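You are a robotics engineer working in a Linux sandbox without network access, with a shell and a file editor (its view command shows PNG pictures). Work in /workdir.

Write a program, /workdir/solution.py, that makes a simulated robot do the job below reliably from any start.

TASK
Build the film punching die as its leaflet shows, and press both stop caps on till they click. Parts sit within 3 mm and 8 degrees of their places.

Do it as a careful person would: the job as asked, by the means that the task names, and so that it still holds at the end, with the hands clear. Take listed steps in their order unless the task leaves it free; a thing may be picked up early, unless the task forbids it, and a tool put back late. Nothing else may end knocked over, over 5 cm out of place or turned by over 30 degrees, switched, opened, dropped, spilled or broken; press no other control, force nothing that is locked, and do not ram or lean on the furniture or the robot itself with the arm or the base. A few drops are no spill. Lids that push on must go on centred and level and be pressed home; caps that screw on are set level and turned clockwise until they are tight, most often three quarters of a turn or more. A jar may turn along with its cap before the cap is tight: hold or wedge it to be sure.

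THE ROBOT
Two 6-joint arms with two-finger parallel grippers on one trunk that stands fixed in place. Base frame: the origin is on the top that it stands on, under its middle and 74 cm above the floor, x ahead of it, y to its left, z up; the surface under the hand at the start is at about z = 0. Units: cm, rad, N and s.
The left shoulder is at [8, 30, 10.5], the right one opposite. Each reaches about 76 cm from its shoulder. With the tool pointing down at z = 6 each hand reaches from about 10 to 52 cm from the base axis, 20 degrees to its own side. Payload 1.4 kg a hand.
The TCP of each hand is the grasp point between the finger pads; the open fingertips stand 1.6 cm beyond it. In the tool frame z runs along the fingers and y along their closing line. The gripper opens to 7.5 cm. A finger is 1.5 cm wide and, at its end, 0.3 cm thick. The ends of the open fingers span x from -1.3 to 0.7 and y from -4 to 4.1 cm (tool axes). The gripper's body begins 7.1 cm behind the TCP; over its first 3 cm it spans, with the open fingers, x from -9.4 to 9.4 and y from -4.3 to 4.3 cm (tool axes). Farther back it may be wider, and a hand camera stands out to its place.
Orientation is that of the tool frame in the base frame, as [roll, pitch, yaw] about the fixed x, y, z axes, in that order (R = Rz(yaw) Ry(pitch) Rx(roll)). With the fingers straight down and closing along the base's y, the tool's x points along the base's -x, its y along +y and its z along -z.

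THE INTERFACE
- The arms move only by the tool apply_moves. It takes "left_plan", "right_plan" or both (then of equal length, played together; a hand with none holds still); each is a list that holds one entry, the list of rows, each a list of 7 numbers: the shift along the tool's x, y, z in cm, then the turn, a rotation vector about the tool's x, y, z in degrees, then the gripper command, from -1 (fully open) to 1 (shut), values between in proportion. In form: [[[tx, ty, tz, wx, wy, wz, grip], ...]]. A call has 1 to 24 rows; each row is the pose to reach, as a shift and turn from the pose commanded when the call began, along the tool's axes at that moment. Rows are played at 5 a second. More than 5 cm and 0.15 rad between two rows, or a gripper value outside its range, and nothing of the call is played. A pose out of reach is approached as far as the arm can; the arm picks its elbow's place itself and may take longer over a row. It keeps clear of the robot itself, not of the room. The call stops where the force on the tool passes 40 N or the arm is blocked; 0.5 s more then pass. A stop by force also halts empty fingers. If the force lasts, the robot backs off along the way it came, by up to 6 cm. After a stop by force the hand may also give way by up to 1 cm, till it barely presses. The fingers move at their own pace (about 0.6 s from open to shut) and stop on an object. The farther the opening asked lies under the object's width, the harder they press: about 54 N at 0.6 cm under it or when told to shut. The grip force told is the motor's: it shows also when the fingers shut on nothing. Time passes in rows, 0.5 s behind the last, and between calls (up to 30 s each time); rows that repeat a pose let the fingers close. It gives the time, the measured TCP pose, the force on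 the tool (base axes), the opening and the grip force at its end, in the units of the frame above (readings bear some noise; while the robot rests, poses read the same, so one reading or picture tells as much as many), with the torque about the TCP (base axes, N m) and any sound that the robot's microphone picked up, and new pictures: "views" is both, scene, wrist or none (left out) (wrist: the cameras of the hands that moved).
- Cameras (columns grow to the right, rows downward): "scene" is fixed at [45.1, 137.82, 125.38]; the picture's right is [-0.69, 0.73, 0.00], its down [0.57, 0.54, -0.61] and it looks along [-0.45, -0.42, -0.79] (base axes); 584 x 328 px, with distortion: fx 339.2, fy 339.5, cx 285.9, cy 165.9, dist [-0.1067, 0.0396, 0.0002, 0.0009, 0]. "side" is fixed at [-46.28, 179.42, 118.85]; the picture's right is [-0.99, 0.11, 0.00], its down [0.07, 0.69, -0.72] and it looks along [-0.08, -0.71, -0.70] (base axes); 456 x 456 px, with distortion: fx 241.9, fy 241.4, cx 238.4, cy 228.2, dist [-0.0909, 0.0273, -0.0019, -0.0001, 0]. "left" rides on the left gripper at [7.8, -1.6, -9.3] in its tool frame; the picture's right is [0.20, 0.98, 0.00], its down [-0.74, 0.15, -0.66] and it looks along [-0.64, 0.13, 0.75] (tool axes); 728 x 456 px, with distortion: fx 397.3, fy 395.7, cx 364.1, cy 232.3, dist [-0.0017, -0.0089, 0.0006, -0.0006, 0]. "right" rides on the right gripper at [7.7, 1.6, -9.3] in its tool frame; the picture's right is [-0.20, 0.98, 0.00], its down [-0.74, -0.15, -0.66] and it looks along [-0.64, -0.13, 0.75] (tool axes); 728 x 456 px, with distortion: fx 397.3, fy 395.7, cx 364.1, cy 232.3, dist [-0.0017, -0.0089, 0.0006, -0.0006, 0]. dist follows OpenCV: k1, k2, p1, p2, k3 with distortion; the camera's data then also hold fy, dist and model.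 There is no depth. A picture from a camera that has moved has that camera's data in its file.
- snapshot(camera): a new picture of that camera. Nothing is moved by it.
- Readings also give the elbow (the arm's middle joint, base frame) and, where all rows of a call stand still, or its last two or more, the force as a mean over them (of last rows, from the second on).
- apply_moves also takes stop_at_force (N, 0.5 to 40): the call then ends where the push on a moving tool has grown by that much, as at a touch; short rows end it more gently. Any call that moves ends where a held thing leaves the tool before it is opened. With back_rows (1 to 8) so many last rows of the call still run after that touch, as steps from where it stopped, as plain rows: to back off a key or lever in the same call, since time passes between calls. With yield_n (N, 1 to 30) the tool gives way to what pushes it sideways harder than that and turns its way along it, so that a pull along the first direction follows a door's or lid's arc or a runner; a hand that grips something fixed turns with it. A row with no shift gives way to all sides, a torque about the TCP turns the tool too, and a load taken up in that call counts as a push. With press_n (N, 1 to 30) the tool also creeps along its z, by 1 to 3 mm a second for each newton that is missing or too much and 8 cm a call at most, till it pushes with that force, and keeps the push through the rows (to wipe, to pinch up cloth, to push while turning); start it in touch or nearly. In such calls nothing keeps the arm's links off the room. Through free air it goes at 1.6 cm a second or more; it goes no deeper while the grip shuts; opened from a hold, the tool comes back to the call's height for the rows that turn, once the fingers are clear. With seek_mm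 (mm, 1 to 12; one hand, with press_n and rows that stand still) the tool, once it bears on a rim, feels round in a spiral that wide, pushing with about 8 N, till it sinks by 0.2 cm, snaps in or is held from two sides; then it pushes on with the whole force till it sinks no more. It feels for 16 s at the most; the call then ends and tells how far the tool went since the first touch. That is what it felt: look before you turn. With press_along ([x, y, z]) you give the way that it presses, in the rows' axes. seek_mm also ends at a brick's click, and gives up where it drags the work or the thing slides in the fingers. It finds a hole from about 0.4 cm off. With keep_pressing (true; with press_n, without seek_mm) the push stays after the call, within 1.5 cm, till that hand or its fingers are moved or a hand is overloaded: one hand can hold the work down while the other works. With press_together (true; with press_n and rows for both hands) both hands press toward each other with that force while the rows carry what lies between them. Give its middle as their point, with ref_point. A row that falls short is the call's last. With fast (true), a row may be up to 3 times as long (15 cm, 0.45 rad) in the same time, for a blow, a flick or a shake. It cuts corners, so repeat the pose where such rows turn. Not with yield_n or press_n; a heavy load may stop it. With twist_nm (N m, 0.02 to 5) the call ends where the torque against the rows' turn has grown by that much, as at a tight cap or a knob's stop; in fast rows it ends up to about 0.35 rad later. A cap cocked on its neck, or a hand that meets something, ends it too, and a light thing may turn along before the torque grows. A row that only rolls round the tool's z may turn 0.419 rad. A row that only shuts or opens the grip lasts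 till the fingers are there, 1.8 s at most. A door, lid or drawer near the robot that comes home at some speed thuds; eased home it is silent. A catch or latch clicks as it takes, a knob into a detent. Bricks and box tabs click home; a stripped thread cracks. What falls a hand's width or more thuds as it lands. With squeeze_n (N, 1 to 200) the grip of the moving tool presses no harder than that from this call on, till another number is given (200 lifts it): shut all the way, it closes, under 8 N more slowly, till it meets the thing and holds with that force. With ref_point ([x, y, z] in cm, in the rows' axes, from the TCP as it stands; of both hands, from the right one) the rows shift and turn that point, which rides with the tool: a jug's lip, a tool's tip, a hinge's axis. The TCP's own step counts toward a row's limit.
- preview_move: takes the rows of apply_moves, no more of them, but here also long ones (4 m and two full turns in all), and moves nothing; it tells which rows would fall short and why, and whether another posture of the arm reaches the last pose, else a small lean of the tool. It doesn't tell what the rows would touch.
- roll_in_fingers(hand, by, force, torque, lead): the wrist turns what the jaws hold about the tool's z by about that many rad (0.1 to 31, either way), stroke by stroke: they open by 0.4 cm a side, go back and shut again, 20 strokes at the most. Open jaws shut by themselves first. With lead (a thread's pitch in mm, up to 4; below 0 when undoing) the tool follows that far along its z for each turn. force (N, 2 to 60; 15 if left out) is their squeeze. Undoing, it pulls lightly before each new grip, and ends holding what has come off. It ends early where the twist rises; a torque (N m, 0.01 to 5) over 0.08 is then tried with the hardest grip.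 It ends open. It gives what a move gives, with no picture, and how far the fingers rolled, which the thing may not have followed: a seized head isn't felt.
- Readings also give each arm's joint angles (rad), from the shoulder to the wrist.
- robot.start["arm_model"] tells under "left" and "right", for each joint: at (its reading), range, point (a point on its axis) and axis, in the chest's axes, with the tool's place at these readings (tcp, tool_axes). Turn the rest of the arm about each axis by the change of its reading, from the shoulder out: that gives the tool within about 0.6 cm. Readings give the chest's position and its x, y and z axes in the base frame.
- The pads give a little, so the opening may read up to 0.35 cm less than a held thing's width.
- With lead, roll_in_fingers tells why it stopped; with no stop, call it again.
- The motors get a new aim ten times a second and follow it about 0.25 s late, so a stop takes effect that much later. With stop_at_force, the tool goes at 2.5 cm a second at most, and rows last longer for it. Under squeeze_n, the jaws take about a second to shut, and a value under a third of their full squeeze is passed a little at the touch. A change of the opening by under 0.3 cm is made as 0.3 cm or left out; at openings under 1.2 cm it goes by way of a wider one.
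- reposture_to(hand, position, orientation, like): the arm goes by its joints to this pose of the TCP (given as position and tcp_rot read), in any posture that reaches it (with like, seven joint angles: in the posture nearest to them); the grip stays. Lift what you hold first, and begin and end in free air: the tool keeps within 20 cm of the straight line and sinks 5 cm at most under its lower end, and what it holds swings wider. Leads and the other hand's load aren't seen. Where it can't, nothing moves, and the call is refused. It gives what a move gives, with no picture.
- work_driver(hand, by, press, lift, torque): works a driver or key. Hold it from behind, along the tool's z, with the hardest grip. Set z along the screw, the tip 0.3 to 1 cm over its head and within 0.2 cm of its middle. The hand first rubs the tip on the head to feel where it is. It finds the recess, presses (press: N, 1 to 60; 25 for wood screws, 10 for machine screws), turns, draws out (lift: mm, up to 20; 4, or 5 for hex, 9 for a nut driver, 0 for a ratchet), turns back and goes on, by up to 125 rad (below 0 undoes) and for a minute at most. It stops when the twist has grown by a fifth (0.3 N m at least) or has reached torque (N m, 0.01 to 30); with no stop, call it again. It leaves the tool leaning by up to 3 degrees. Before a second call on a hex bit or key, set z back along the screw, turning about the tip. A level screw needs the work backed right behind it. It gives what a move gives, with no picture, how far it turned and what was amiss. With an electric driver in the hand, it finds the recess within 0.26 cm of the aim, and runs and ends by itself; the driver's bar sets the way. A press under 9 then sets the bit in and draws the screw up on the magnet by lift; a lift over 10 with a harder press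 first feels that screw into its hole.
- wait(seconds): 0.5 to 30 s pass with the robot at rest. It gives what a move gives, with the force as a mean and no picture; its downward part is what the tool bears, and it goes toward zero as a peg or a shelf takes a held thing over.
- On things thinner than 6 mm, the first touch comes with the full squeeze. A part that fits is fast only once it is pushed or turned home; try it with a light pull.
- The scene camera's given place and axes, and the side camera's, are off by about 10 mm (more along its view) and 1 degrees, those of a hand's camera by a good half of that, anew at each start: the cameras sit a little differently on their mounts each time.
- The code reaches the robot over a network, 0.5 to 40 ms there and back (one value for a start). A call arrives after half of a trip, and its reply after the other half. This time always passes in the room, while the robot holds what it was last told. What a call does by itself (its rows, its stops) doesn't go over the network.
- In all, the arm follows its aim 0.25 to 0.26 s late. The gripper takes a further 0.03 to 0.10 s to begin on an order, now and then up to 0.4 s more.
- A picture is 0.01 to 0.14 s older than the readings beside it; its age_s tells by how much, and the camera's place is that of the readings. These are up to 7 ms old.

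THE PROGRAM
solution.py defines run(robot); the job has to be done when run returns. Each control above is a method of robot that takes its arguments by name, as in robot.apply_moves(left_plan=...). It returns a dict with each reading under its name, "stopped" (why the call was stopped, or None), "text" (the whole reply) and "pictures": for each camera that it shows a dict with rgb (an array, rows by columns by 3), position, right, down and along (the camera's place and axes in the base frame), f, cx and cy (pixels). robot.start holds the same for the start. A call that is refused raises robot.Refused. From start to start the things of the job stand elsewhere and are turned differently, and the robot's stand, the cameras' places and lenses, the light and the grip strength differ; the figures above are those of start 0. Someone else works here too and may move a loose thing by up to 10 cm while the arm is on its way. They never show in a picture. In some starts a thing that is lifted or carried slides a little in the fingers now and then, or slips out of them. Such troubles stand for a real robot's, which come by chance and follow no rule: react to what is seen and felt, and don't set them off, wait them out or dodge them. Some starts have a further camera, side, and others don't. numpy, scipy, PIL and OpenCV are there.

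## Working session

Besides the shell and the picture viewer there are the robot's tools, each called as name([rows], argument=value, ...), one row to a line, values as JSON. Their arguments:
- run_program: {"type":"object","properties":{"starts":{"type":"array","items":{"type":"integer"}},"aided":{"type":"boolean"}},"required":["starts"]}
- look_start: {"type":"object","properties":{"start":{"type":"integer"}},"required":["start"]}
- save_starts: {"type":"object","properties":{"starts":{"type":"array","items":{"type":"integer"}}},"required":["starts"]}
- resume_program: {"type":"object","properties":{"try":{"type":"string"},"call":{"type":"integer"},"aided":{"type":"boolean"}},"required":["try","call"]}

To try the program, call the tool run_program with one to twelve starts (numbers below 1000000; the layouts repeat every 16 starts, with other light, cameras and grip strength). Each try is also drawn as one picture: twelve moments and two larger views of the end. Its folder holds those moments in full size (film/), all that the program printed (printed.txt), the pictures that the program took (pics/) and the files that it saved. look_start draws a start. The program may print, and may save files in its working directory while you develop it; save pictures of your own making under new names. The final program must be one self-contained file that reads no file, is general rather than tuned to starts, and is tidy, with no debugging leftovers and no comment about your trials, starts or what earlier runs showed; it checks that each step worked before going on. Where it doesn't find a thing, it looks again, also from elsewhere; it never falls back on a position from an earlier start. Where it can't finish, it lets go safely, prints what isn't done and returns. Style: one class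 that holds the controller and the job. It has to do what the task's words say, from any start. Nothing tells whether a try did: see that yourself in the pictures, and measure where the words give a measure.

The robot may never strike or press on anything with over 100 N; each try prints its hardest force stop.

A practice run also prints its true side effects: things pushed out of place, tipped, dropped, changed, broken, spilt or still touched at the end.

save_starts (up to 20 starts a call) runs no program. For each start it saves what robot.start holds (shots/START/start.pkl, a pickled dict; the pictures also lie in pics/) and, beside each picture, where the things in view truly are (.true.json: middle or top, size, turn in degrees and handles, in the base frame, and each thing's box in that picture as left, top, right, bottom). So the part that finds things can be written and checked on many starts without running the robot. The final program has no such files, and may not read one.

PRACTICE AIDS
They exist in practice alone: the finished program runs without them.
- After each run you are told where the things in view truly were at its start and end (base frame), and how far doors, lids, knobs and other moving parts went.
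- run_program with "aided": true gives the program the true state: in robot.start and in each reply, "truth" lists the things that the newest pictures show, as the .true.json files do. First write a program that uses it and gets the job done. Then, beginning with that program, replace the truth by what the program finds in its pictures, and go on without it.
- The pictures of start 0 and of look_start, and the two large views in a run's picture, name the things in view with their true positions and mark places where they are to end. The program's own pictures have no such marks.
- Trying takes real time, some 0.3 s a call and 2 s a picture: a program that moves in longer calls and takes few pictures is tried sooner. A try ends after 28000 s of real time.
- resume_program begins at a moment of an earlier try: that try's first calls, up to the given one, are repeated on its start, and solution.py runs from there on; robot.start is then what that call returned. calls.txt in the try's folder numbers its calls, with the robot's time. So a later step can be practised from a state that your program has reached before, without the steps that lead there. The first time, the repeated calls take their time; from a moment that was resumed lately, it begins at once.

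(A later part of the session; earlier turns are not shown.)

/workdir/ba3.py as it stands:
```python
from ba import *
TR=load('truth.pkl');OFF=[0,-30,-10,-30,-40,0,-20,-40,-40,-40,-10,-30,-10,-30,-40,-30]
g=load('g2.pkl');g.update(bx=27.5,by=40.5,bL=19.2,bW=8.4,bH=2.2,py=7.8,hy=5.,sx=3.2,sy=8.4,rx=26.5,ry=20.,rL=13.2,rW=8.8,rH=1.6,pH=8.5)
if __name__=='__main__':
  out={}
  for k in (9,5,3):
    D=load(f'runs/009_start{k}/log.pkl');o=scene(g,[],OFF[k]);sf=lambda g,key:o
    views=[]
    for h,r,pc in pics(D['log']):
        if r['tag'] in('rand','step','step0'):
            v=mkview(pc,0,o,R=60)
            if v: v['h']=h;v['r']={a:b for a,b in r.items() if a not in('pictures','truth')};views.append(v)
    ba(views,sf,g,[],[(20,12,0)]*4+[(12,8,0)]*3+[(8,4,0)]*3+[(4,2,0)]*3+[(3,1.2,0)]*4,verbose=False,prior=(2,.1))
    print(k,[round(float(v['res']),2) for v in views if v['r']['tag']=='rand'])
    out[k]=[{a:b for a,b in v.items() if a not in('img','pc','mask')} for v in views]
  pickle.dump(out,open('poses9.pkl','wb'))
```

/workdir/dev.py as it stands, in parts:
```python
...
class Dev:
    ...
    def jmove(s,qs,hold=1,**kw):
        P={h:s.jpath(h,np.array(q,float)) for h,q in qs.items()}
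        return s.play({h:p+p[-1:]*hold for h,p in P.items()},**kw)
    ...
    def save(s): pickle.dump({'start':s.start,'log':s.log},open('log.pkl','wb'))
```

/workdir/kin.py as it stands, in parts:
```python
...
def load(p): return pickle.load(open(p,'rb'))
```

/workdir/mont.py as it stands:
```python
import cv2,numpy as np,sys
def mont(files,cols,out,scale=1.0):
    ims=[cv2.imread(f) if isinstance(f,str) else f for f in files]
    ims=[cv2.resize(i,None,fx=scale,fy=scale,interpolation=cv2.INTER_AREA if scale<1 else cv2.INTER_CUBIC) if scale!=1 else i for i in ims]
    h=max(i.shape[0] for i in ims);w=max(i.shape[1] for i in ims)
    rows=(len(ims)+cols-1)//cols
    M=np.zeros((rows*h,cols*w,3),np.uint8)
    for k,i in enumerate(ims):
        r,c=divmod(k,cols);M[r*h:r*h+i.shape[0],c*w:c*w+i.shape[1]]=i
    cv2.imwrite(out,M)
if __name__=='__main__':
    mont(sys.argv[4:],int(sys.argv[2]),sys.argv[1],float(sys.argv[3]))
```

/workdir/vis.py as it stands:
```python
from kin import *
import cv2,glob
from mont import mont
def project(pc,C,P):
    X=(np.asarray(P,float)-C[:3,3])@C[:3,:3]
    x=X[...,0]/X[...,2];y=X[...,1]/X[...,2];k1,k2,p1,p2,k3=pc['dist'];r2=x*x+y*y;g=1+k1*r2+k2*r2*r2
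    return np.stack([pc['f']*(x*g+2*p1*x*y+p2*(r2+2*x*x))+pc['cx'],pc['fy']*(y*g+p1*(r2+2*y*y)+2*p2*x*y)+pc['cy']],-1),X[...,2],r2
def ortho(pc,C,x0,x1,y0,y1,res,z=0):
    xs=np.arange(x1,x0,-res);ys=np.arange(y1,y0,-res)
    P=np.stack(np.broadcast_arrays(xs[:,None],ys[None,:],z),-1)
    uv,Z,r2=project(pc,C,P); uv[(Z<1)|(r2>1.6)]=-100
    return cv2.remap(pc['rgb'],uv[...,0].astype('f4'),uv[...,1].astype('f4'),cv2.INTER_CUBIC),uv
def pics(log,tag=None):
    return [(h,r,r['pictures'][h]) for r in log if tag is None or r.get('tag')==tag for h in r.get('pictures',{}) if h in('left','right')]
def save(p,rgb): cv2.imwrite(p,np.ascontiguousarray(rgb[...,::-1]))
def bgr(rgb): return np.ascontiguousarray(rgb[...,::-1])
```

View /workdir/v/a.png

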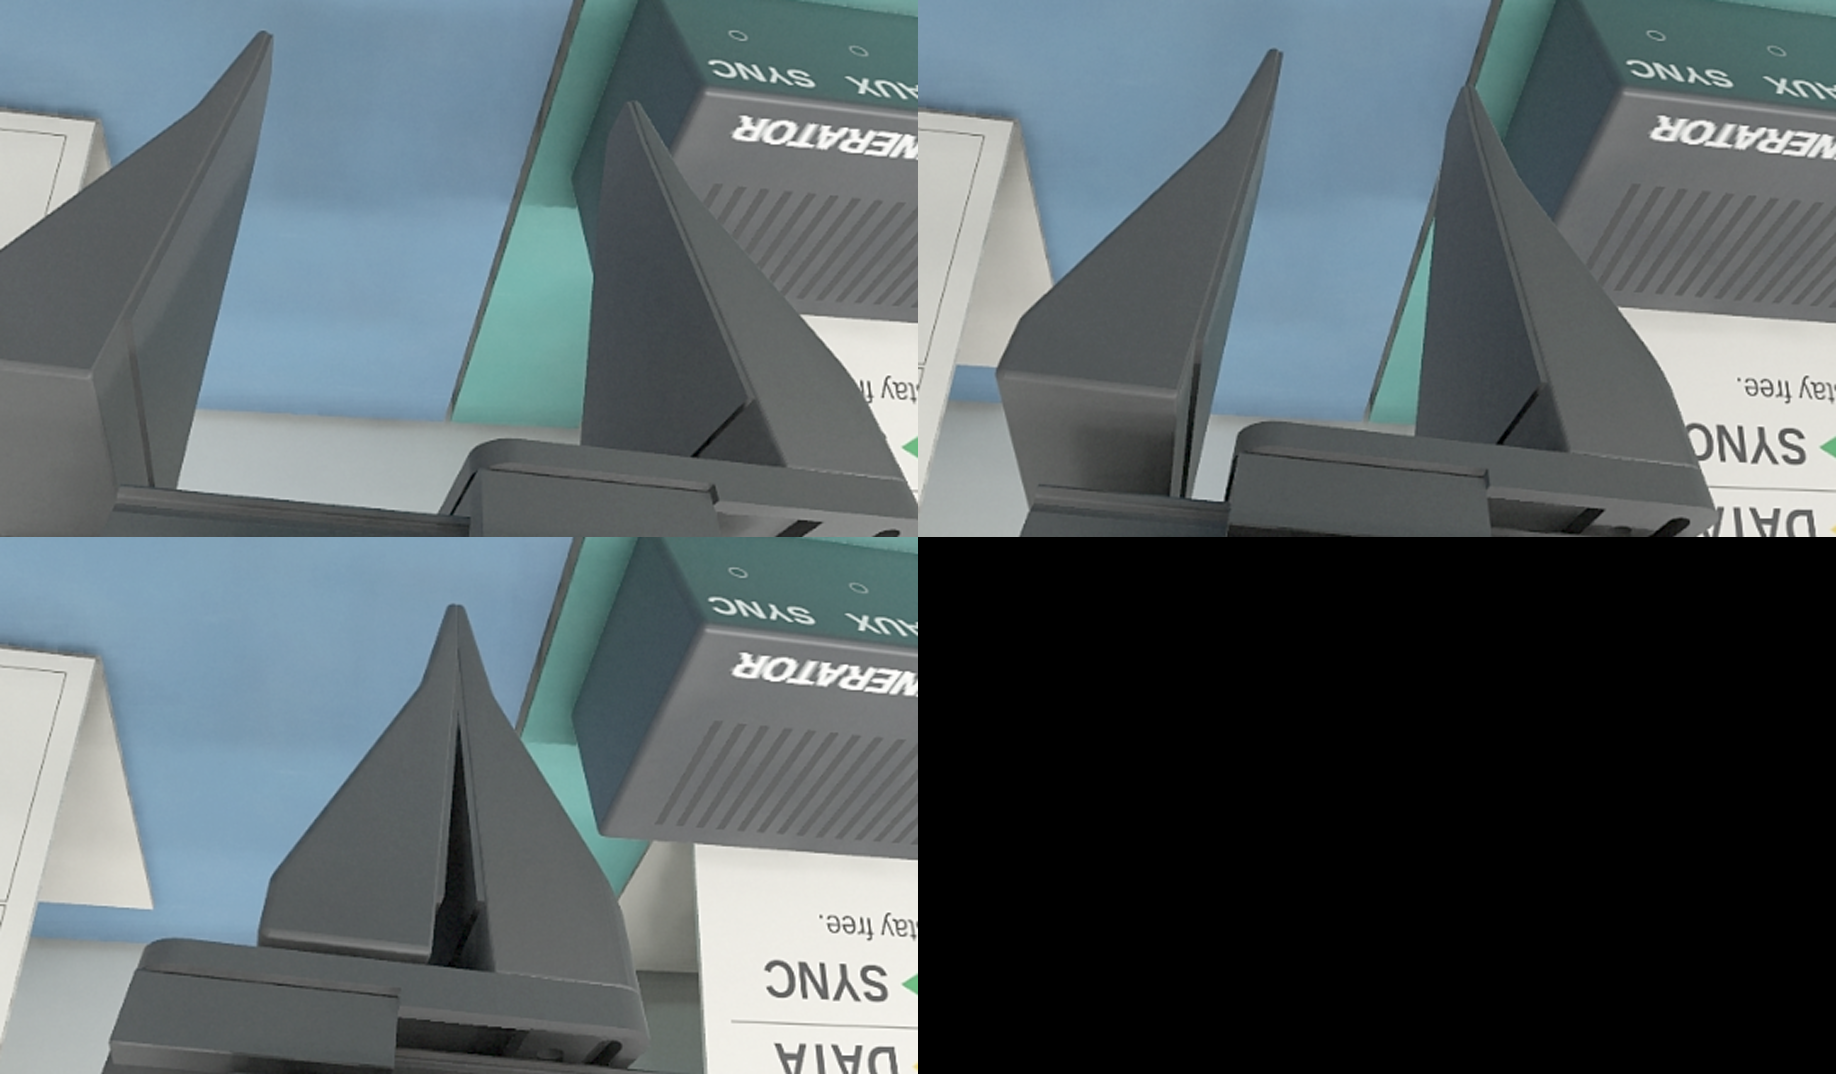

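```bash
cd /workdir; cat > /tmp/a.py <<'E'
import sys; sys.path.insert(0,'/workdir')
from geom import *
np.set_printoptions(precision=2,suppress=True,linewidth=200)
S=load('shots/0/start.pkl')
print(S['arm_model']['left'])
for k in range(0,16,3):
    s=load(f'shots/{k}/start.pkl');print(k,[Arm(s,h).cam[:3,3] for h in('left','right')],s['chest position'],s['arm_model']['left']['point'][0])
A={h:Arm(S,h) for h in('left','right')}
pc=S['pictures']['left']
X,Y=np.meshgrid(np.arange(62,-6,-.25),np.arange(80,-80,-.25),indexing='ij');P=np.stack([X,Y,0*X+2],-1)
cov=np.zeros(X.shape)
for h in A:
  for side in(1,-1):
    for a in (-1.5,-.85,-.2,.45,1.1):
        q=np.array([a*side,-.3,1.62,1.44,1.57-.43*side,1.9*side]);C=A[h].fk(q)@A[h].cam
        if a==-.2: print(h,side,C[:3,3],C[:3,2],A[h].fk(q)[:3,3])
        uv,Z,r2=project(pc,C,P);ok=(Z>0)&(uv[...,0]>20)&(uv[...,0]<708)&(uv[...,1]>20)&(uv[...,1]<436)&(r2<1.2)
        ok[ok]&=~MASK[uv[ok][:,1].astype(int),uv[ok][:,0].astype(int)]
        cov+=ok
im=cv2.applyColorMap((np.clip(cov,0,6)*42).astype('u1'),cv2.COLORMAP_JET)
TR=load('truth.pkl')
for k in TR:
    for t in TR[k]:
        if any(n in t['name'] for n in('punch ','plate','spring','cap')) or t['name'].endswith('punch'):
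            cv2.circle(im,(int((80-t['centre'][1])*4),int((62-t['centre'][0])*4)),2,(255,255,255),-1)
mont([im],1,'v/a.png',2)
E
python3 /tmp/a.py
```

```text
{'at': [0.0082, 0.44, 0.00017, 1.32069, 1.39207, 1.56643, 0.00716], 'range': [[-2.58309, 3.01942], [-1.53589, 2.05949], [0.0, 0.0], [0.03491, 3.05433], [-1.53589, 1.53589], [0.03491, 3.10669], [-2.05949, 2.05949]], 'point': [[6.0, 30.0, -4.09], [8.0, 29.98, 0.0], [8.0, 29.98, 0.0], [19.25, 29.89, 23.89], [44.44, 29.69, 25.15], [48.3, 29.66, 17.71], [44.31, 29.67, 14.22]], 'axis': [[0.0, 0.0, -1.0], [0.0081, 1.0, 0.0], [0.0, 0.0, 0.0], [0.0081, 1.0, 0.0], [0.0081, 1.0, 0.0], [0.9999, -0.0081, -0.0113], [0.0114, 0.0044, 0.9999]], 'slides': [False, False, False, False, False, False, False], 'tcp': [39.77, 29.62, 1.17], 'tool_axes': [[-0.9999, 0.0011, 0.0114], [0.001, 1.0, -0.0044], [-0.0114, -0.0044, -0.9999]]}
0 [array([ 7.74, -1.52, -9.34]), array([ 7.76,  1.61, -9.26])] [0.02, -0.01, 10.5] [6.0, 30.0, -4.09]
3 [array([ 7.88, -1.69, -9.41]), array([ 7.73,  1.57, -9.22])] [0.01, -0.0, 10.5] [6.0, 30.0, -4.09]
6 [array([ 7.85, -1.53, -9.36]), array([ 7.79,  1.61, -9.23])] [0.0, -0.01, 10.49] [6.0, 30.0, -4.09]
9 [array([ 7.73, -1.77, -9.39]), array([ 7.73,  1.58, -9.23])] [0.01, -0.0, 10.49] [6.0, 30.0, -4.09]
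12 [array([ 7.69, -1.74, -9.38]), array([ 7.72,  1.59, -9.23])] [-0.02, -0.01, 10.49] [6.0, 30.0, -4.09]
15 [array([ 7.82, -1.56, -9.36]), array([ 7.82,  1.61, -9.26])] [0.0, 0.03, 10.52] [6.0, 30.0, -4.09]
left 1 [33.04 22.17 40.85] [-0.01  0.2  -0.98] [33.13 24.54 28.86]
left -1 [30.46 39.24 40.13] [ 0.22 -0.33 -0.92] [33.14 35.41 28.84]
right 1 [ 33.17 -22.18  40.83] [-0.01 -0.2  -0.98] [ 33.14 -24.55  28.87]
right -1 [ 30.43 -39.36  40.08] [ 0.22  0.33 -0.92] [ 33.15 -35.44  28.86]
```

View /workdir/v/a.png

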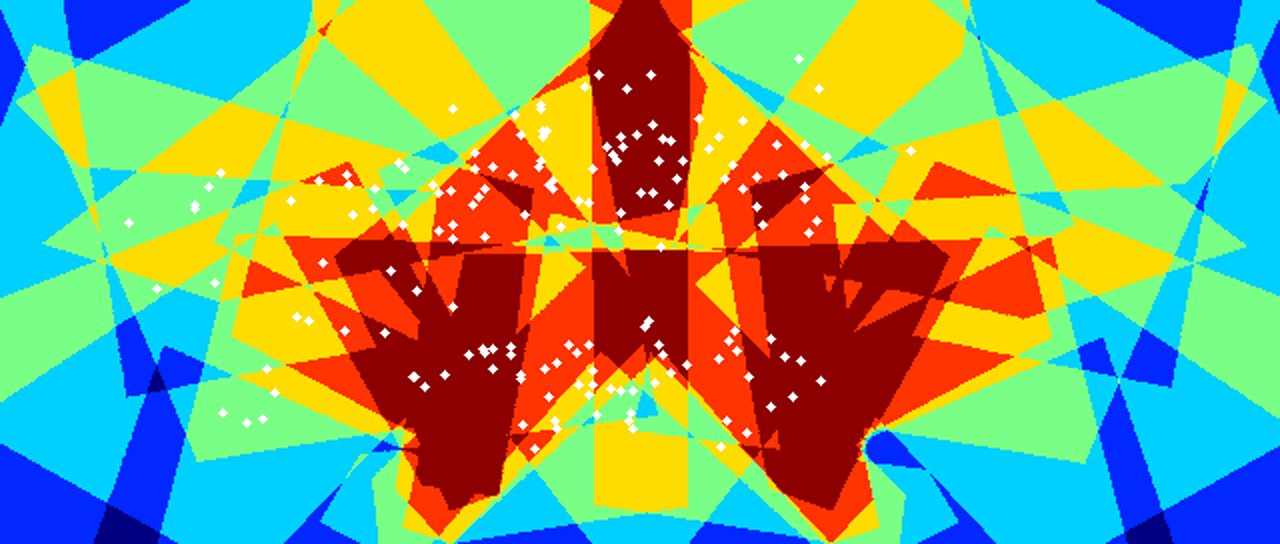

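```bash
cd /workdir; cat > /tmp/a.py <<'E'
import sys; sys.path.insert(0,'/workdir')
from ba3 import *
seen={}
for k in TR:
    for t in TR[k]:
        c=t.get('centre',t.get('top'))
        seen.setdefault(t['name'],(c[0],round(c[1]-OFF[k],1),t.get('size'),t.get('foot_top_z'),t.get('yaw')))
for n,v in seen.items(): print(n,v)
print(load('shots/0/start.pkl')['arm_model']['right']['axis'])
E
python3 /tmp/a.py
cat > solution.py <<'E'
import sys; sys.path.insert(0,'/workdir')
from dev import *
SW=[(1,-1.5),(1,-.85),(1,-.2),(1,.45),(1,1.0),(-1,1.15),(-1,.6),(-1,0),(-1,-.6),(-1,-1.2)]
def run(robot):
    d=Dev(robot)
    home=[0,-0.3,1.62,1.44,1.57,0]
    d.jmove({'left':home,'right':home})
    for i in range(10):
        d.g={h:(-1,1)[i%2] for h in d.g}
        d.jmove({h:[a,-.3,1.62,1.44,1.57-.43*s,1.9*s] for h,(s,a) in (('left',SW[i]),('right',SW[(i+5)%10]))},hold=3,views='wrist',tag='survey')
    d.save()
E
```

```text
black die plate (34.2, 64.0, [12.0, 5.6, 1.0], [0.0, 1.0], 168.0)
brass guide plate (10.4, 52.2, [12.0, 5.6, 0.8], [0.0, 0.8], 57.0)
red top plate (40.8, 29.3, [18.4, 4.8, 1.2], [0.0, 1.2], 58.0)
window punch (40.3, 52.3, [3.0, 2.6, 3.3], [0.0, 3.3], 51.0)
yellow die spring (13.7, 26.8, [2.1, 2.1, 3.8], [0.0, 3.8], -72.0)
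black stop cap (48.5, 12.4, [2.0, 2.0, 1.8], [0.0, 1.8], 107.0)
scrap tray (31.5, -39.0, [12.0, 19.0, 2.2], [0.0, 2.2], -90.0)
black front bezel (28.0, -19.0, [13.2, 6.0, 0.8], [3.4, 4.2], -90.0)
new screen (28.0, -19.0, [12.8, 5.2, 0.8], [2.2, 3.0], -90.0)
display leaflet (58.9, -19.0, [42.0, 19.3, 26.5], [0.0, 26.5], -90.0)
punching die leaflet (61.6, 36.2, [42.0, 19.3, 26.5], [0.0, 26.5], -88.0)
cracked screen (25.5, 0.5, [12.8, 5.2, 0.8], [1.2, 2.0], -87.0)
yellow plug (21.7, 83.5, [1.5, 1.2, 5.0], [0.0, 1.2], 180.0)
green plug (17.6, 84.8, [1.1, 1.1, 5.1], [0.0, 1.1], 180.0)
blue plug (29.9, 84.3, [2.0, 1.1, 4.6], [0.0, 1.1], -180.0)
square punch (18.4, 18.5, [1.5, 1.5, 3.3], [0.0, 3.3], 82.0)
steel dowel (23.9, 22.4, [0.8, 0.8, 4.0], [0.0, 4.0], -90.0)
pilot punch (35.2, 14.3, [1.3, 1.3, 3.3], [0.0, 3.3], -44.0)
panel back case (28.0, -19.0, [13.2, 6.0, 4.5], [0.6, 5.1], -90.0)
silver thumb nut (28.0, -24.6, [2.4, 2.4, 1.5], [4.2, 5.7], -90.0)
clear cover window (28.0, -19.0, [13.0, 5.6, 0.4], [3.0, 3.4], -90.0)
black plug (25.8, 85.5, [1.2, 1.2, 4.6], [0.0, 1.2], 180.0)
red plug (34.0, 86.3, [1.2, 1.2, 4.6], [0.0, 1.2], 180.0)
wiring chart (63.9, 105.2, [42.0, 19.3, 26.5], [0.0, 26.5], -90.0)
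[[0.0, 0.0, 1.0], [-0.0075, 1.0, 0.0], [0.0, 0.0, 0.0], [-0.0075, 1.0, 0.0], [-0.0075, 1.0, 0.0], [-0.9997, -0.0075, 0.0245], [-0.0246, 0.0053, -0.9997]]
```

run_program(starts=[0,1,2,3,4,5,6,7])

```text
start 0: the program ran to its end; ended at 30 s after 12 calls; force stops 1, the hardest at 64 N; side effects: none; picture: runs/011_start0/film.png
truly, at the start (base frame, cm): black die plate middle [34.2, 64.0, 0.5], turned 168.0 degrees; brass guide plate middle [10.4, 52.2, 0.4], turned 57.0 degrees; red top plate middle [40.8, 29.3, 0.6], turned 58.0 degrees; window punch middle [40.3, 52.3, 1.7], turned 51.0 degrees; yellow die spring middle [13.7, 26.8, 1.9], turned -72.0 degrees; yellow die spring middle [18.9, 9.0, 1.9], turned 141.0 degrees; black stop cap middle [48.5, 12.4, 0.9], turned 107.0 degrees; black stop cap middle [39.5, 10.8, 0.9], turned -126.0 degrees; scrap tray middle [31.5, -39.0, 1.1], turned -90.0 degrees; black front bezel middle [28.0, -19.0, 3.8], turned -90.0 degrees; new screen middle [28.0, -19.0, 2.6], turned -90.0 degrees; display leaflet middle [58.9, -19.0, 13.3], turned -90.0 degrees; punching die leaflet middle [61.6, 36.2, 13.3], turned -88.0 degrees; cracked screen middle [25.5, 0.5, 1.6], turned -87.0 degrees
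truly, at the end (base frame, cm): black die plate middle [34.2, 64.0, 0.5], turned 168.0 degrees; brass guide plate middle [10.4, 52.2, 0.4], turned 57.0 degrees; red top plate middle [40.8, 29.3, 0.6], turned 58.0 degrees; window punch middle [40.3, 52.3, 1.7], turned 51.0 degrees; square punch middle [18.4, 18.5, 1.7], turned 82.0 degrees; pilot punch middle [35.2, 14.3, 1.7], turned -44.0 degrees; steel dowel middle [23.9, 22.4, 2.0], turned -90.0 degrees; yellow die spring middle [13.7, 26.8, 1.9], turned -72.0 degrees; steel dowel middle [23.9, 17.6, 2.0], turned -90.0 degrees; yellow die spring middle [18.9, 9.0, 1.9], turned 141.0 degrees; black stop cap middle [48.5, 12.4, 0.9], turned 107.0 degrees; black stop cap middle [39.5, 10.8, 0.9], turned -126.0 degrees; cracked screen middle [25.5, 0.5, 1.6], turned -87.0 degrees; silver thumb nut middle [28.0, -13.4, 4.9], turned -90.0 degrees; black front bezel middle [28.0, -19.0, 3.8], turned -90.0 degrees; new screen middle [28.0, -19.0, 2.6], turned -90.0 degrees
NOTE 7 ['stops so far: 1, the hardest at 64 N', 'stopped in row 3 (right hand): the force on the tool passed its limit at 64 N (the readings are from after the stop); the commanded pose is now the measured one']
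NOTE 8 ['the right forearm leant on something, up to 25 N', 'stops so far: 2, the hardest at 64 N', 'stopped in row 20 (right hand): the arm was blocked; the commanded pose is now the measured one']
NOTE 9 ['stops so far: 2, the hardest at 64 N']
NOTE 10 ['stops so far: 2, the hardest at 64 N']
NOTE 11 ['stops so far: 2, the hardest at 64 N']
NOTE 12 ['stops so far: 2, the hardest at 64 N']

start 1: the program ran to its end; ended at 33 s after 13 calls; force stops 0; side effects: none; picture: runs/011_start1/film.png
truly, at the start (base frame, cm): black die plate middle [35.2, 36.0, 0.5], turned 3.0 degrees; brass guide plate middle [12.7, 6.4, 0.4], turned -174.0 degrees; red top plate middle [41.1, 12.6, 0.6], turned 70.0 degrees; window punch middle [25.7, 27.8, 1.7], turned 27.0 degrees; square punch middle [16.4, -5.9, 1.7], turned 11.0 degrees; yellow die spring middle [36.4, -3.6, 1.9], turned 118.0 degrees; yellow die spring middle [36.2, -14.5, 1.9], turned 96.0 degrees; black stop cap middle [41.9, -2.4, 0.9], turned -146.0 degrees; black stop cap middle [14.8, -13.5, 0.9], turned -162.0 degrees; cracked screen middle [25.5, -29.5, 1.6], turned -87.0 degrees; silver thumb nut middle [28.0, -43.4, 4.9], turned -90.0 degrees; black front bezel middle [28.0, -49.0, 3.8], turned -90.0 degrees; clear cover window middle [28.0, -49.0, 3.2], turned -90.0 degrees; new screen middle [28.0, -49.0, 2.6], turned -90.0 degrees; panel back case middle [28.0, -49.0, 2.9], turned -90.0 degrees; display leaflet middle [58.9, -49.0, 13.3], turned -90.0 degrees
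truly, at the end (base frame, cm): black die plate middle [35.2, 36.0, 0.5], turned 3.0 degrees; brass guide plate middle [12.7, 6.4, 0.4], turned -174.0 degrees; red top plate middle [41.1, 12.6, 0.6], turned 70.0 degrees; window punch middle [25.7, 27.8, 1.7], turned 27.0 degrees; square punch middle [16.4, -5.9, 1.7], turned 11.0 degrees; pilot punch middle [8.0, -13.3, 1.7], turned -142.0 degrees; yellow die spring middle [36.4, -3.6, 1.9], turned 118.0 degrees; yellow die spring middle [36.2, -14.5, 1.9], turned 96.0 degrees; black stop cap middle [41.9, -2.4, 0.9], turned -146.0 degrees; black stop cap middle [14.8, -13.5, 0.9], turned -162.0 degrees; green plug middle [17.6, 54.8, 0.6], turned 180.0 degrees; yellow plug middle [21.7, 53.5, 0.6], turned 180.0 degrees; black plug middle [25.8, 55.5, 0.6], turned 180.0 degrees; blue plug middle [29.9, 54.3, 0.6], turned -180.0 degrees; red plug middle [34.0, 56.3, 0.6], turned 180.0 degrees; cracked screen middle [25.5, -29.5, 1.6], turned -87.0 degrees

start 2: the program ran to its end; ended at 33 s after 13 calls; force stops 0; side effects: none; picture: runs/011_start2/film.png
truly, at the start (base frame, cm): black die plate middle [36.4, 55.6, 0.5], turned 81.0 degrees; brass guide plate middle [15.8, 46.7, 0.4], turned 17.0 degrees; red top plate middle [38.5, 33.1, 0.6], turned -88.0 degrees; window punch middle [38.3, 19.4, 1.7], turned -102.0 degrees; square punch middle [14.9, 28.3, 1.7], turned -124.0 degrees; yellow die spring middle [43.6, 2.2, 1.9], turned -87.0 degrees; yellow die spring middle [48.3, 23.4, 1.9], turned -82.0 degrees; black stop cap middle [16.6, 10.4, 0.9], turned 55.0 degrees; black stop cap middle [42.9, 20.6, 0.9], turned -64.0 degrees; black front bezel middle [28.0,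 -29.0, 3.8], turned -90.0 degrees; silver thumb nut middle [28.0, -23.4, 4.9], turned -90.0 degrees; display leaflet middle [58.9, -29.0, 13.3], turned -90.0 degrees; punching die leaflet middle [62.2, 37.5, 13.3], turned -90.0 degrees; scrap tray middle [31.5, -49.0, 1.1], turned -90.0 degrees; cracked screen middle [25.5, -9.5, 1.6], turned -87.0 degrees
truly, at the end (base frame, cm): black die plate middle [36.4, 55.6, 0.5], turned 81.0 degrees; brass guide plate middle [15.8, 46.7, 0.4], turned 17.0 degrees; red top plate middle [38.5, 33.1, 0.6], turned -88.0 degrees; window punch middle [38.3, 19.4, 1.7], turned -102.0 degrees; square punch middle [14.9, 28.3, 1.7], turned -124.0 degrees; pilot punch middle [9.4, 1.3, 1.7], turned -96.0 degrees; steel dowel middle [23.9, 12.4, 2.0], turned -90.0 degrees; yellow die spring middle [43.6, 2.2, 1.9], turned -87.0 degrees; steel dowel middle [23.9, 7.6, 2.0], turned -90.0 degrees; yellow die spring middle [48.3, 23.4, 1.9], turned -82.0 degrees; black stop cap middle [16.6, 10.4, 0.9], turned 55.0 degrees; black stop cap middle [42.9, 20.6, 0.9], turned -64.0 degrees; cracked screen middle [25.5, -9.5, 1.6], turned -87.0 degrees; green plug middle [17.6, 74.8, 0.6], turned 180.0 degrees; yellow plug middle [21.7, 73.5, 0.6], turned 180.0 degrees; silver thumb nut middle [28.0, -23.4, 4.9], turned -90.0 degrees

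start 3: the program ran to its end; ended at 33 s after 13 calls; force stops 0; side effects: none; picture: runs/011_start3/film.png
truly, at the start (base frame, cm): black die plate middle [13.2, 2.3, 0.5], turned 140.0 degrees; brass guide plate middle [34.0, 29.7, 0.4], turned 168.0 degrees; red top plate middle [38.5, 11.0, 0.6], turned -90.0 degrees; window punch middle [15.1, 24.4, 1.7], turned -78.0 degrees; yellow die spring middle [46.5, -1.5, 1.9], turned 104.0 degrees; yellow die spring middle [19.6, -16.4, 1.9], turned -93.0 degrees; black stop cap middle [47.7, 15.7, 0.9], turned -6.0 degrees; cracked screen middle [25.5, -29.5, 1.6], turned -87.0 degrees; silver thumb nut middle [28.0, -43.4, 4.9], turned -90.0 degrees; black front bezel middle [28.0, -49.0, 3.8], turned -90.0 degrees; new screen middle [28.0, -49.0, 2.6], turned -90.0 degrees; panel back case middle [28.0, -49.0, 2.9], turned -90.0 degrees; punching die leaflet middle [62.3, 17.1, 13.3], turned -90.0 degrees; display leaflet middle [58.9, -49.0, 13.3], turned -90.0 degrees; silver thumb nut middle [28.0, -54.6, 4.9], turned -90.0 degrees; scrap tray middle [31.5, -69.0, 1.1], turned -90.0 degrees
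truly, at the end (base frame, cm): black die plate middle [13.2, 2.3, 0.5], turned 140.0 degrees; brass guide plate middle [34.0, 29.7, 0.4], turned 168.0 degrees; red top plate middle [38.5, 11.0, 0.6], turned -90.0 degrees; window punch middle [15.1, 24.4, 1.7], turned -78.0 degrees; square punch middle [41.9, -5.3, 1.7], turned 127.0 degrees; pilot punch middle [31.2, -2.5, 1.7], turned 71.0 degrees; yellow die spring middle [46.5, -1.5, 1.9], turned 104.0 degrees; yellow die spring middle [19.6, -16.4, 1.9], turned -93.0 degrees; black stop cap middle [47.7, 15.7, 0.9], turned -6.0 degrees; green plug middle [17.6, 54.8, 0.6], turned 180.0 degrees; yellow plug middle [21.7, 53.5, 0.6], turned 180.0 degrees; cracked screen middle [25.5, -29.5, 1.6], turned -87.0 degrees

start 4: the program ran to its end; ended at 34 s after 13 calls; force stops 0; side effects: none; picture: runs/011_start4/film.png
truly, at the start (base frame, cm): black die plate middle [37.5, 20.1, 0.5], turned -155.0 degrees; brass guide plate middle [10.2, 5.5, 0.4], turned 75.0 degrees; red top plate middle [38.0, -0.1, 0.6], turned -87.0 degrees; window punch middle [44.0, -20.5, 1.7], turned 136.0 degrees; square punch middle [17.7, -2.9, 1.7], turned -13.0 degrees; yellow die spring middle [45.6, 12.1, 1.9], turned 103.0 degrees; yellow die spring middle [44.6, -2.8, 1.9], turned -173.0 degrees; black stop cap middle [39.8, -14.5, 0.9], turned -137.0 degrees; black stop cap middle [11.2, -16.3, 0.9], turned -41.0 degrees; cracked screen middle [25.5, -39.5, 1.6], turned -87.0 degrees; red plug middle [34.0, 46.3, 0.6], turned 180.0 degrees; blue plug middle [29.9, 44.3, 0.6], turned -180.0 degrees; black plug middle [25.8, 45.5, 0.6], turned 180.0 degrees; yellow plug middle [21.7,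 43.5, 0.6], turned 180.0 degrees; silver thumb nut middle [28.0, -53.4, 4.9], turned -90.0 degrees; punching die leaflet middle [58.3, 6.6, 13.3], turned -90.0 degrees
truly, at the end (base frame, cm): black die plate middle [37.5, 20.1, 0.5], turned -155.0 degrees; brass guide plate middle [10.2, 5.5, 0.4], turned 75.0 degrees; red top plate middle [38.0, -0.1, 0.6], turned -87.0 degrees; window punch middle [44.0, -20.5, 1.7], turned 136.0 degrees; square punch middle [17.7, -2.9, 1.7], turned -13.0 degrees; yellow die spring middle [45.6, 12.1, 1.9], turned 103.0 degrees; yellow die spring middle [44.6, -2.8, 1.9], turned -173.0 degrees; black stop cap middle [39.8, -14.5, 0.9], turned -137.0 degrees; black stop cap middle [11.2, -16.3, 0.9], turned -41.0 degrees; green plug middle [17.6, 44.8, 0.6], turned 180.0 degrees; yellow plug middle [21.7, 43.5, 0.6], turned 180.0 degrees; black plug middle [25.8, 45.5, 0.6], turned 180.0 degrees; blue plug middle [29.9, 44.3, 0.6], turned -180.0 degrees

start 5: the program ran to its end; ended at 30 s after 12 calls; force stops 1, the hardest at 48 N; side effects: none; picture: runs/011_start5/film.png
truly, at the start (base frame, cm): black die plate middle [26.0, 60.5, 0.5], turned 130.0 degrees; brass guide plate middle [13.0, 45.6, 0.4], turned -73.0 degrees; red top plate middle [38.7, 54.0, 0.6], turned -91.0 degrees; window punch middle [39.0, 26.0, 1.7], turned 60.0 degrees; yellow die spring middle [49.0, 12.4, 1.9], turned 126.0 degrees; black stop cap middle [39.5, 40.1, 0.9], turned 122.0 degrees; scrap tray middle [31.5, -39.0, 1.1], turned -90.0 degrees; black front bezel middle [28.0, -19.0, 3.8], turned -90.0 degrees; display leaflet middle [58.9, -19.0, 13.3], turned -90.0 degrees; punching die leaflet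 middle [59.2, 42.2, 13.3], turned -82.0 degrees; cracked screen middle [25.5, 0.5, 1.6], turned -87.0 degrees
truly, at the end (base frame, cm): black die plate middle [26.0, 60.5, 0.5], turned 130.0 degrees; brass guide plate middle [13.0, 45.6, 0.4], turned -73.0 degrees; red top plate middle [38.7, 54.0, 0.6], turned -91.0 degrees; window punch middle [39.0, 26.0, 1.7], turned 60.0 degrees; square punch middle [20.6, 36.9, 1.7], turned -57.0 degrees; pilot punch middle [22.3, 42.8, 1.7], turned 77.0 degrees; steel dowel middle [23.9, 22.4, 2.0], turned -90.0 degrees; yellow die spring middle [49.0, 12.4, 1.9], turned 126.0 degrees; steel dowel middle [23.9, 17.6, 2.0], turned -90.0 degrees; yellow die spring middle [16.0, 11.8, 1.9], turned -131.0 degrees; black stop cap middle [14.8, 28.2, 0.9], turned -94.0 degrees; silver thumb nut middle [28.0, -13.4, 4.9], turned -90.0 degrees; cracked screen middle [25.5, 0.5, 1.6], turned -87.0 degrees; black front bezel middle [28.0, -19.0, 3.8], turned -90.0 degrees; new screen middle [28.0, -19.0, 2.6], turned -90.0 degrees; panel back case middle [28.0, -19.0, 2.9], turned -90.0 degrees
NOTE 7 ['stops so far: 1, the hardest at 48 N', 'stopped in row 3 (right hand): the force on the tool passed its limit at 48 N (the readings are from after the stop); the commanded pose is now the measured one']
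NOTE 8 ['the right forearm leant on something, up to 18 N', 'stops so far: 2, the hardest at 48 N', 'stopped in row 22 (right hand): the arm was blocked; the commanded pose is now the measured one']
NOTE 9 ['stops so far: 2, the hardest at 48 N']
NOTE 10 ['stops so far: 2, the hardest at 48 N']
NOTE 11 ['stops so far: 2, the hardest at 48 N']
NOTE 12 ['stops so far: 2, the hardest at 48 N']

start 6: the program ran to its end; ended at 33 s after 13 calls; force stops 0; side effects: none; picture: runs/011_start6/film.png
truly, at the start (base frame, cm): black die plate middle [38.8, 36.4, 0.5], turned 89.0 degrees; brass guide plate middle [21.8, 41.4, 0.4], turned 65.0 degrees; red top plate middle [41.8, 12.4, 0.6], turned -75.0 degrees; window punch middle [10.3, 1.1, 1.7], turned 43.0 degrees; square punch middle [52.6, -1.3, 1.7], turned -123.0 degrees; yellow die spring middle [33.7, 9.8, 1.9], turned 46.0 degrees; yellow die spring middle [5.9, 13.2, 1.9], turned 15.0 degrees; black stop cap middle [38.0, 25.1, 0.9], turned 64.0 degrees; black stop cap middle [47.1, -7.3, 0.9], turned -12.0 degrees; silver thumb nut middle [28.0, -33.4, 4.9], turned -90.0 degrees; black front bezel middle [28.0, -39.0, 3.8], turned -90.0 degrees; cracked screen middle [25.5, -19.5, 1.6], turned -87.0 degrees; punching die leaflet middle [60.1, 24.2, 13.3], turned -96.0 degrees; display leaflet middle [58.9, -39.0, 13.3], turned -90.0 degrees; scrap tray middle [31.5, -59.0, 1.1], turned -90.0 degrees; yellow plug middle [21.7, 63.5, 0.6], turned 180.0 degrees
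truly, at the end (base frame, cm): black die plate middle [38.8, 36.4, 0.5], turned 89.0 degrees; brass guide plate middle [21.8, 41.4, 0.4], turned 65.0 degrees; red top plate middle [41.8, 12.4, 0.6], turned -75.0 degrees; window punch middle [10.3, 1.1, 1.7], turned 43.0 degrees; square punch middle [52.6, -1.3, 1.7], turned -123.0 degrees; pilot punch middle [17.8, 7.9, 1.7], turned 89.0 degrees; steel dowel middle [23.9, 2.4, 2.0], turned -90.0 degrees; yellow die spring middle [33.7, 9.8, 1.9], turned 46.0 degrees; steel dowel middle [23.9, -2.4, 2.0], turned -90.0 degrees; yellow die spring middle [5.9, 13.2, 1.9], turned 15.0 degrees; black stop cap middle [38.0, 25.1, 0.9], turned 64.0 degrees; black stop cap middle [47.1, -7.3, 0.9], turned -12.0 degrees; green plug middle [17.6, 64.8, 0.6], turned 180.0 degrees; cracked screen middle [25.5, -19.5, 1.6], turned -87.0 degrees; black plug middle [25.8, 65.5, 0.6], turned 180.0 degrees; blue plug middle [29.9, 64.3, 0.6], turned -180.0 degrees

start 7: the program ran to its end; ended at 33 s after 13 calls; force stops 0; side effects: none; picture: runs/011_start7/film.png
truly, at the start (base frame, cm): black die plate middle [32.2, 23.4, 0.5], turned 108.0 degrees; brass guide plate middle [17.6, 21.3, 0.4], turned 164.0 degrees; red top plate middle [42.7, 3.4, 0.6], turned -80.0 degrees; window punch middle [40.2, -17.8, 1.7], turned -163.0 degrees; pilot punch middle [47.0, -12.9, 1.7], turned 24.0 degrees; yellow die spring middle [14.1, -1.9, 1.9], turned 38.0 degrees; yellow die spring middle [20.6, -11.8, 1.9], turned 4.0 degrees; black stop cap middle [51.0, -22.3, 0.9], turned 17.0 degrees; cracked screen middle [25.5, -39.5, 1.6], turned -87.0 degrees; red plug middle [34.0, 46.3, 0.6], turned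 180.0 degrees; blue plug middle [29.9, 44.3, 0.6], turned -180.0 degrees; silver thumb nut middle [28.0, -53.4, 4.9], turned -90.0 degrees; punching die leaflet middle [61.3, 9.6, 13.3], turned -88.0 degrees; black front bezel middle [28.0, -59.0, 3.8], turned -90.0 degrees; new screen middle [28.0, -59.0, 2.6], turned -90.0 degrees; panel back case middle [28.0, -59.0, 2.9], turned -90.0 degrees
truly, at the end (base frame, cm): black die plate middle [32.2, 23.4, 0.5], turned 108.0 degrees; brass guide plate middle [17.6, 21.3, 0.4], turned 164.0 degrees; red top plate middle [42.7, 3.4, 0.6], turned -80.0 degrees; window punch middle [40.2, -17.8, 1.7], turned -163.0 degrees; pilot punch middle [47.0, -12.9, 1.7], turned 24.0 degrees; yellow die spring middle [14.1, -1.9, 1.9], turned 38.0 degrees; yellow die spring middle [20.6, -11.8, 1.9], turned 4.0 degrees; black stop cap middle [14.4, -22.7, 0.9], turned 141.0 degrees; green plug middle [17.6, 44.8, 0.6], turned 180.0 degrees; yellow plug middle [21.7, 43.5, 0.6], turned 180.0 degrees
```

```bash
cd /workdir; cat > /tmp/a.py <<'E'
import sys; sys.path.insert(0,'/workdir')
from vis import *
D=load('runs/011_start0/log.pkl')
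ims=[cv2.imread('runs/011_start0/pics/000_scene.png'),cv2.imread('runs/011_start0/pics/000_side.png')]
for r in D['log']:
    print(r['right_position'],r['right_joint angles'])
ims+=[bgr(pc['rgb']) for h,r,pc in pics(D['log']) if h=='right'][3:7]
mont(ims,3,'v/a.png',.85)
E
python3 /tmp/a.py
```

```text
[27.52, -30.05, 23.83] [-0.005, -0.297, 0.0, 1.613, 1.436, 1.569, 0.0]
[26.16, -11.19, 28.84] [1.147, -0.302, 0.0, 1.62, 1.442, 1.993, -1.892]
[26.16, -11.19, 28.84] [1.147, -0.302, 0.0, 1.62, 1.442, 1.995, -1.892]
[33.29, -24.68, 28.8] [0.586, -0.3, 0.0, 1.625, 1.433, 1.998, -1.915]
[31.48, -40.85, 28.78] [-0.005, -0.3, 0.0, 1.625, 1.436, 2.0, -1.904]
[21.7, -52.77, 28.88] [-0.567, -0.305, 0.0, 1.627, 1.435, 2.007, -1.906]
[21.22, -52.43, 28.78] [-0.569, -0.314, 0.0, 1.628, 1.461, 2.002, -1.936]
[17.67, -46.66, 23.96] [-1.018, -0.332, 0.0, 1.63, 1.459, 1.534, 0.131]
[30.94, -42.3, 28.73] [-0.852, -0.295, 0.0, 1.62, 1.435, 1.147, 1.894]
[33.36, -24.5, 28.53] [-0.194, -0.298, 0.0, 1.634, 1.424, 1.145, 1.909]
[24.44, -9.38, 28.66] [0.442, -0.298, 0.0, 1.627, 1.438, 1.138, 1.892]
[10.91, -2.8, 28.67] [0.991, -0.3, 0.0, 1.628, 1.436, 1.138, 1.894]
```

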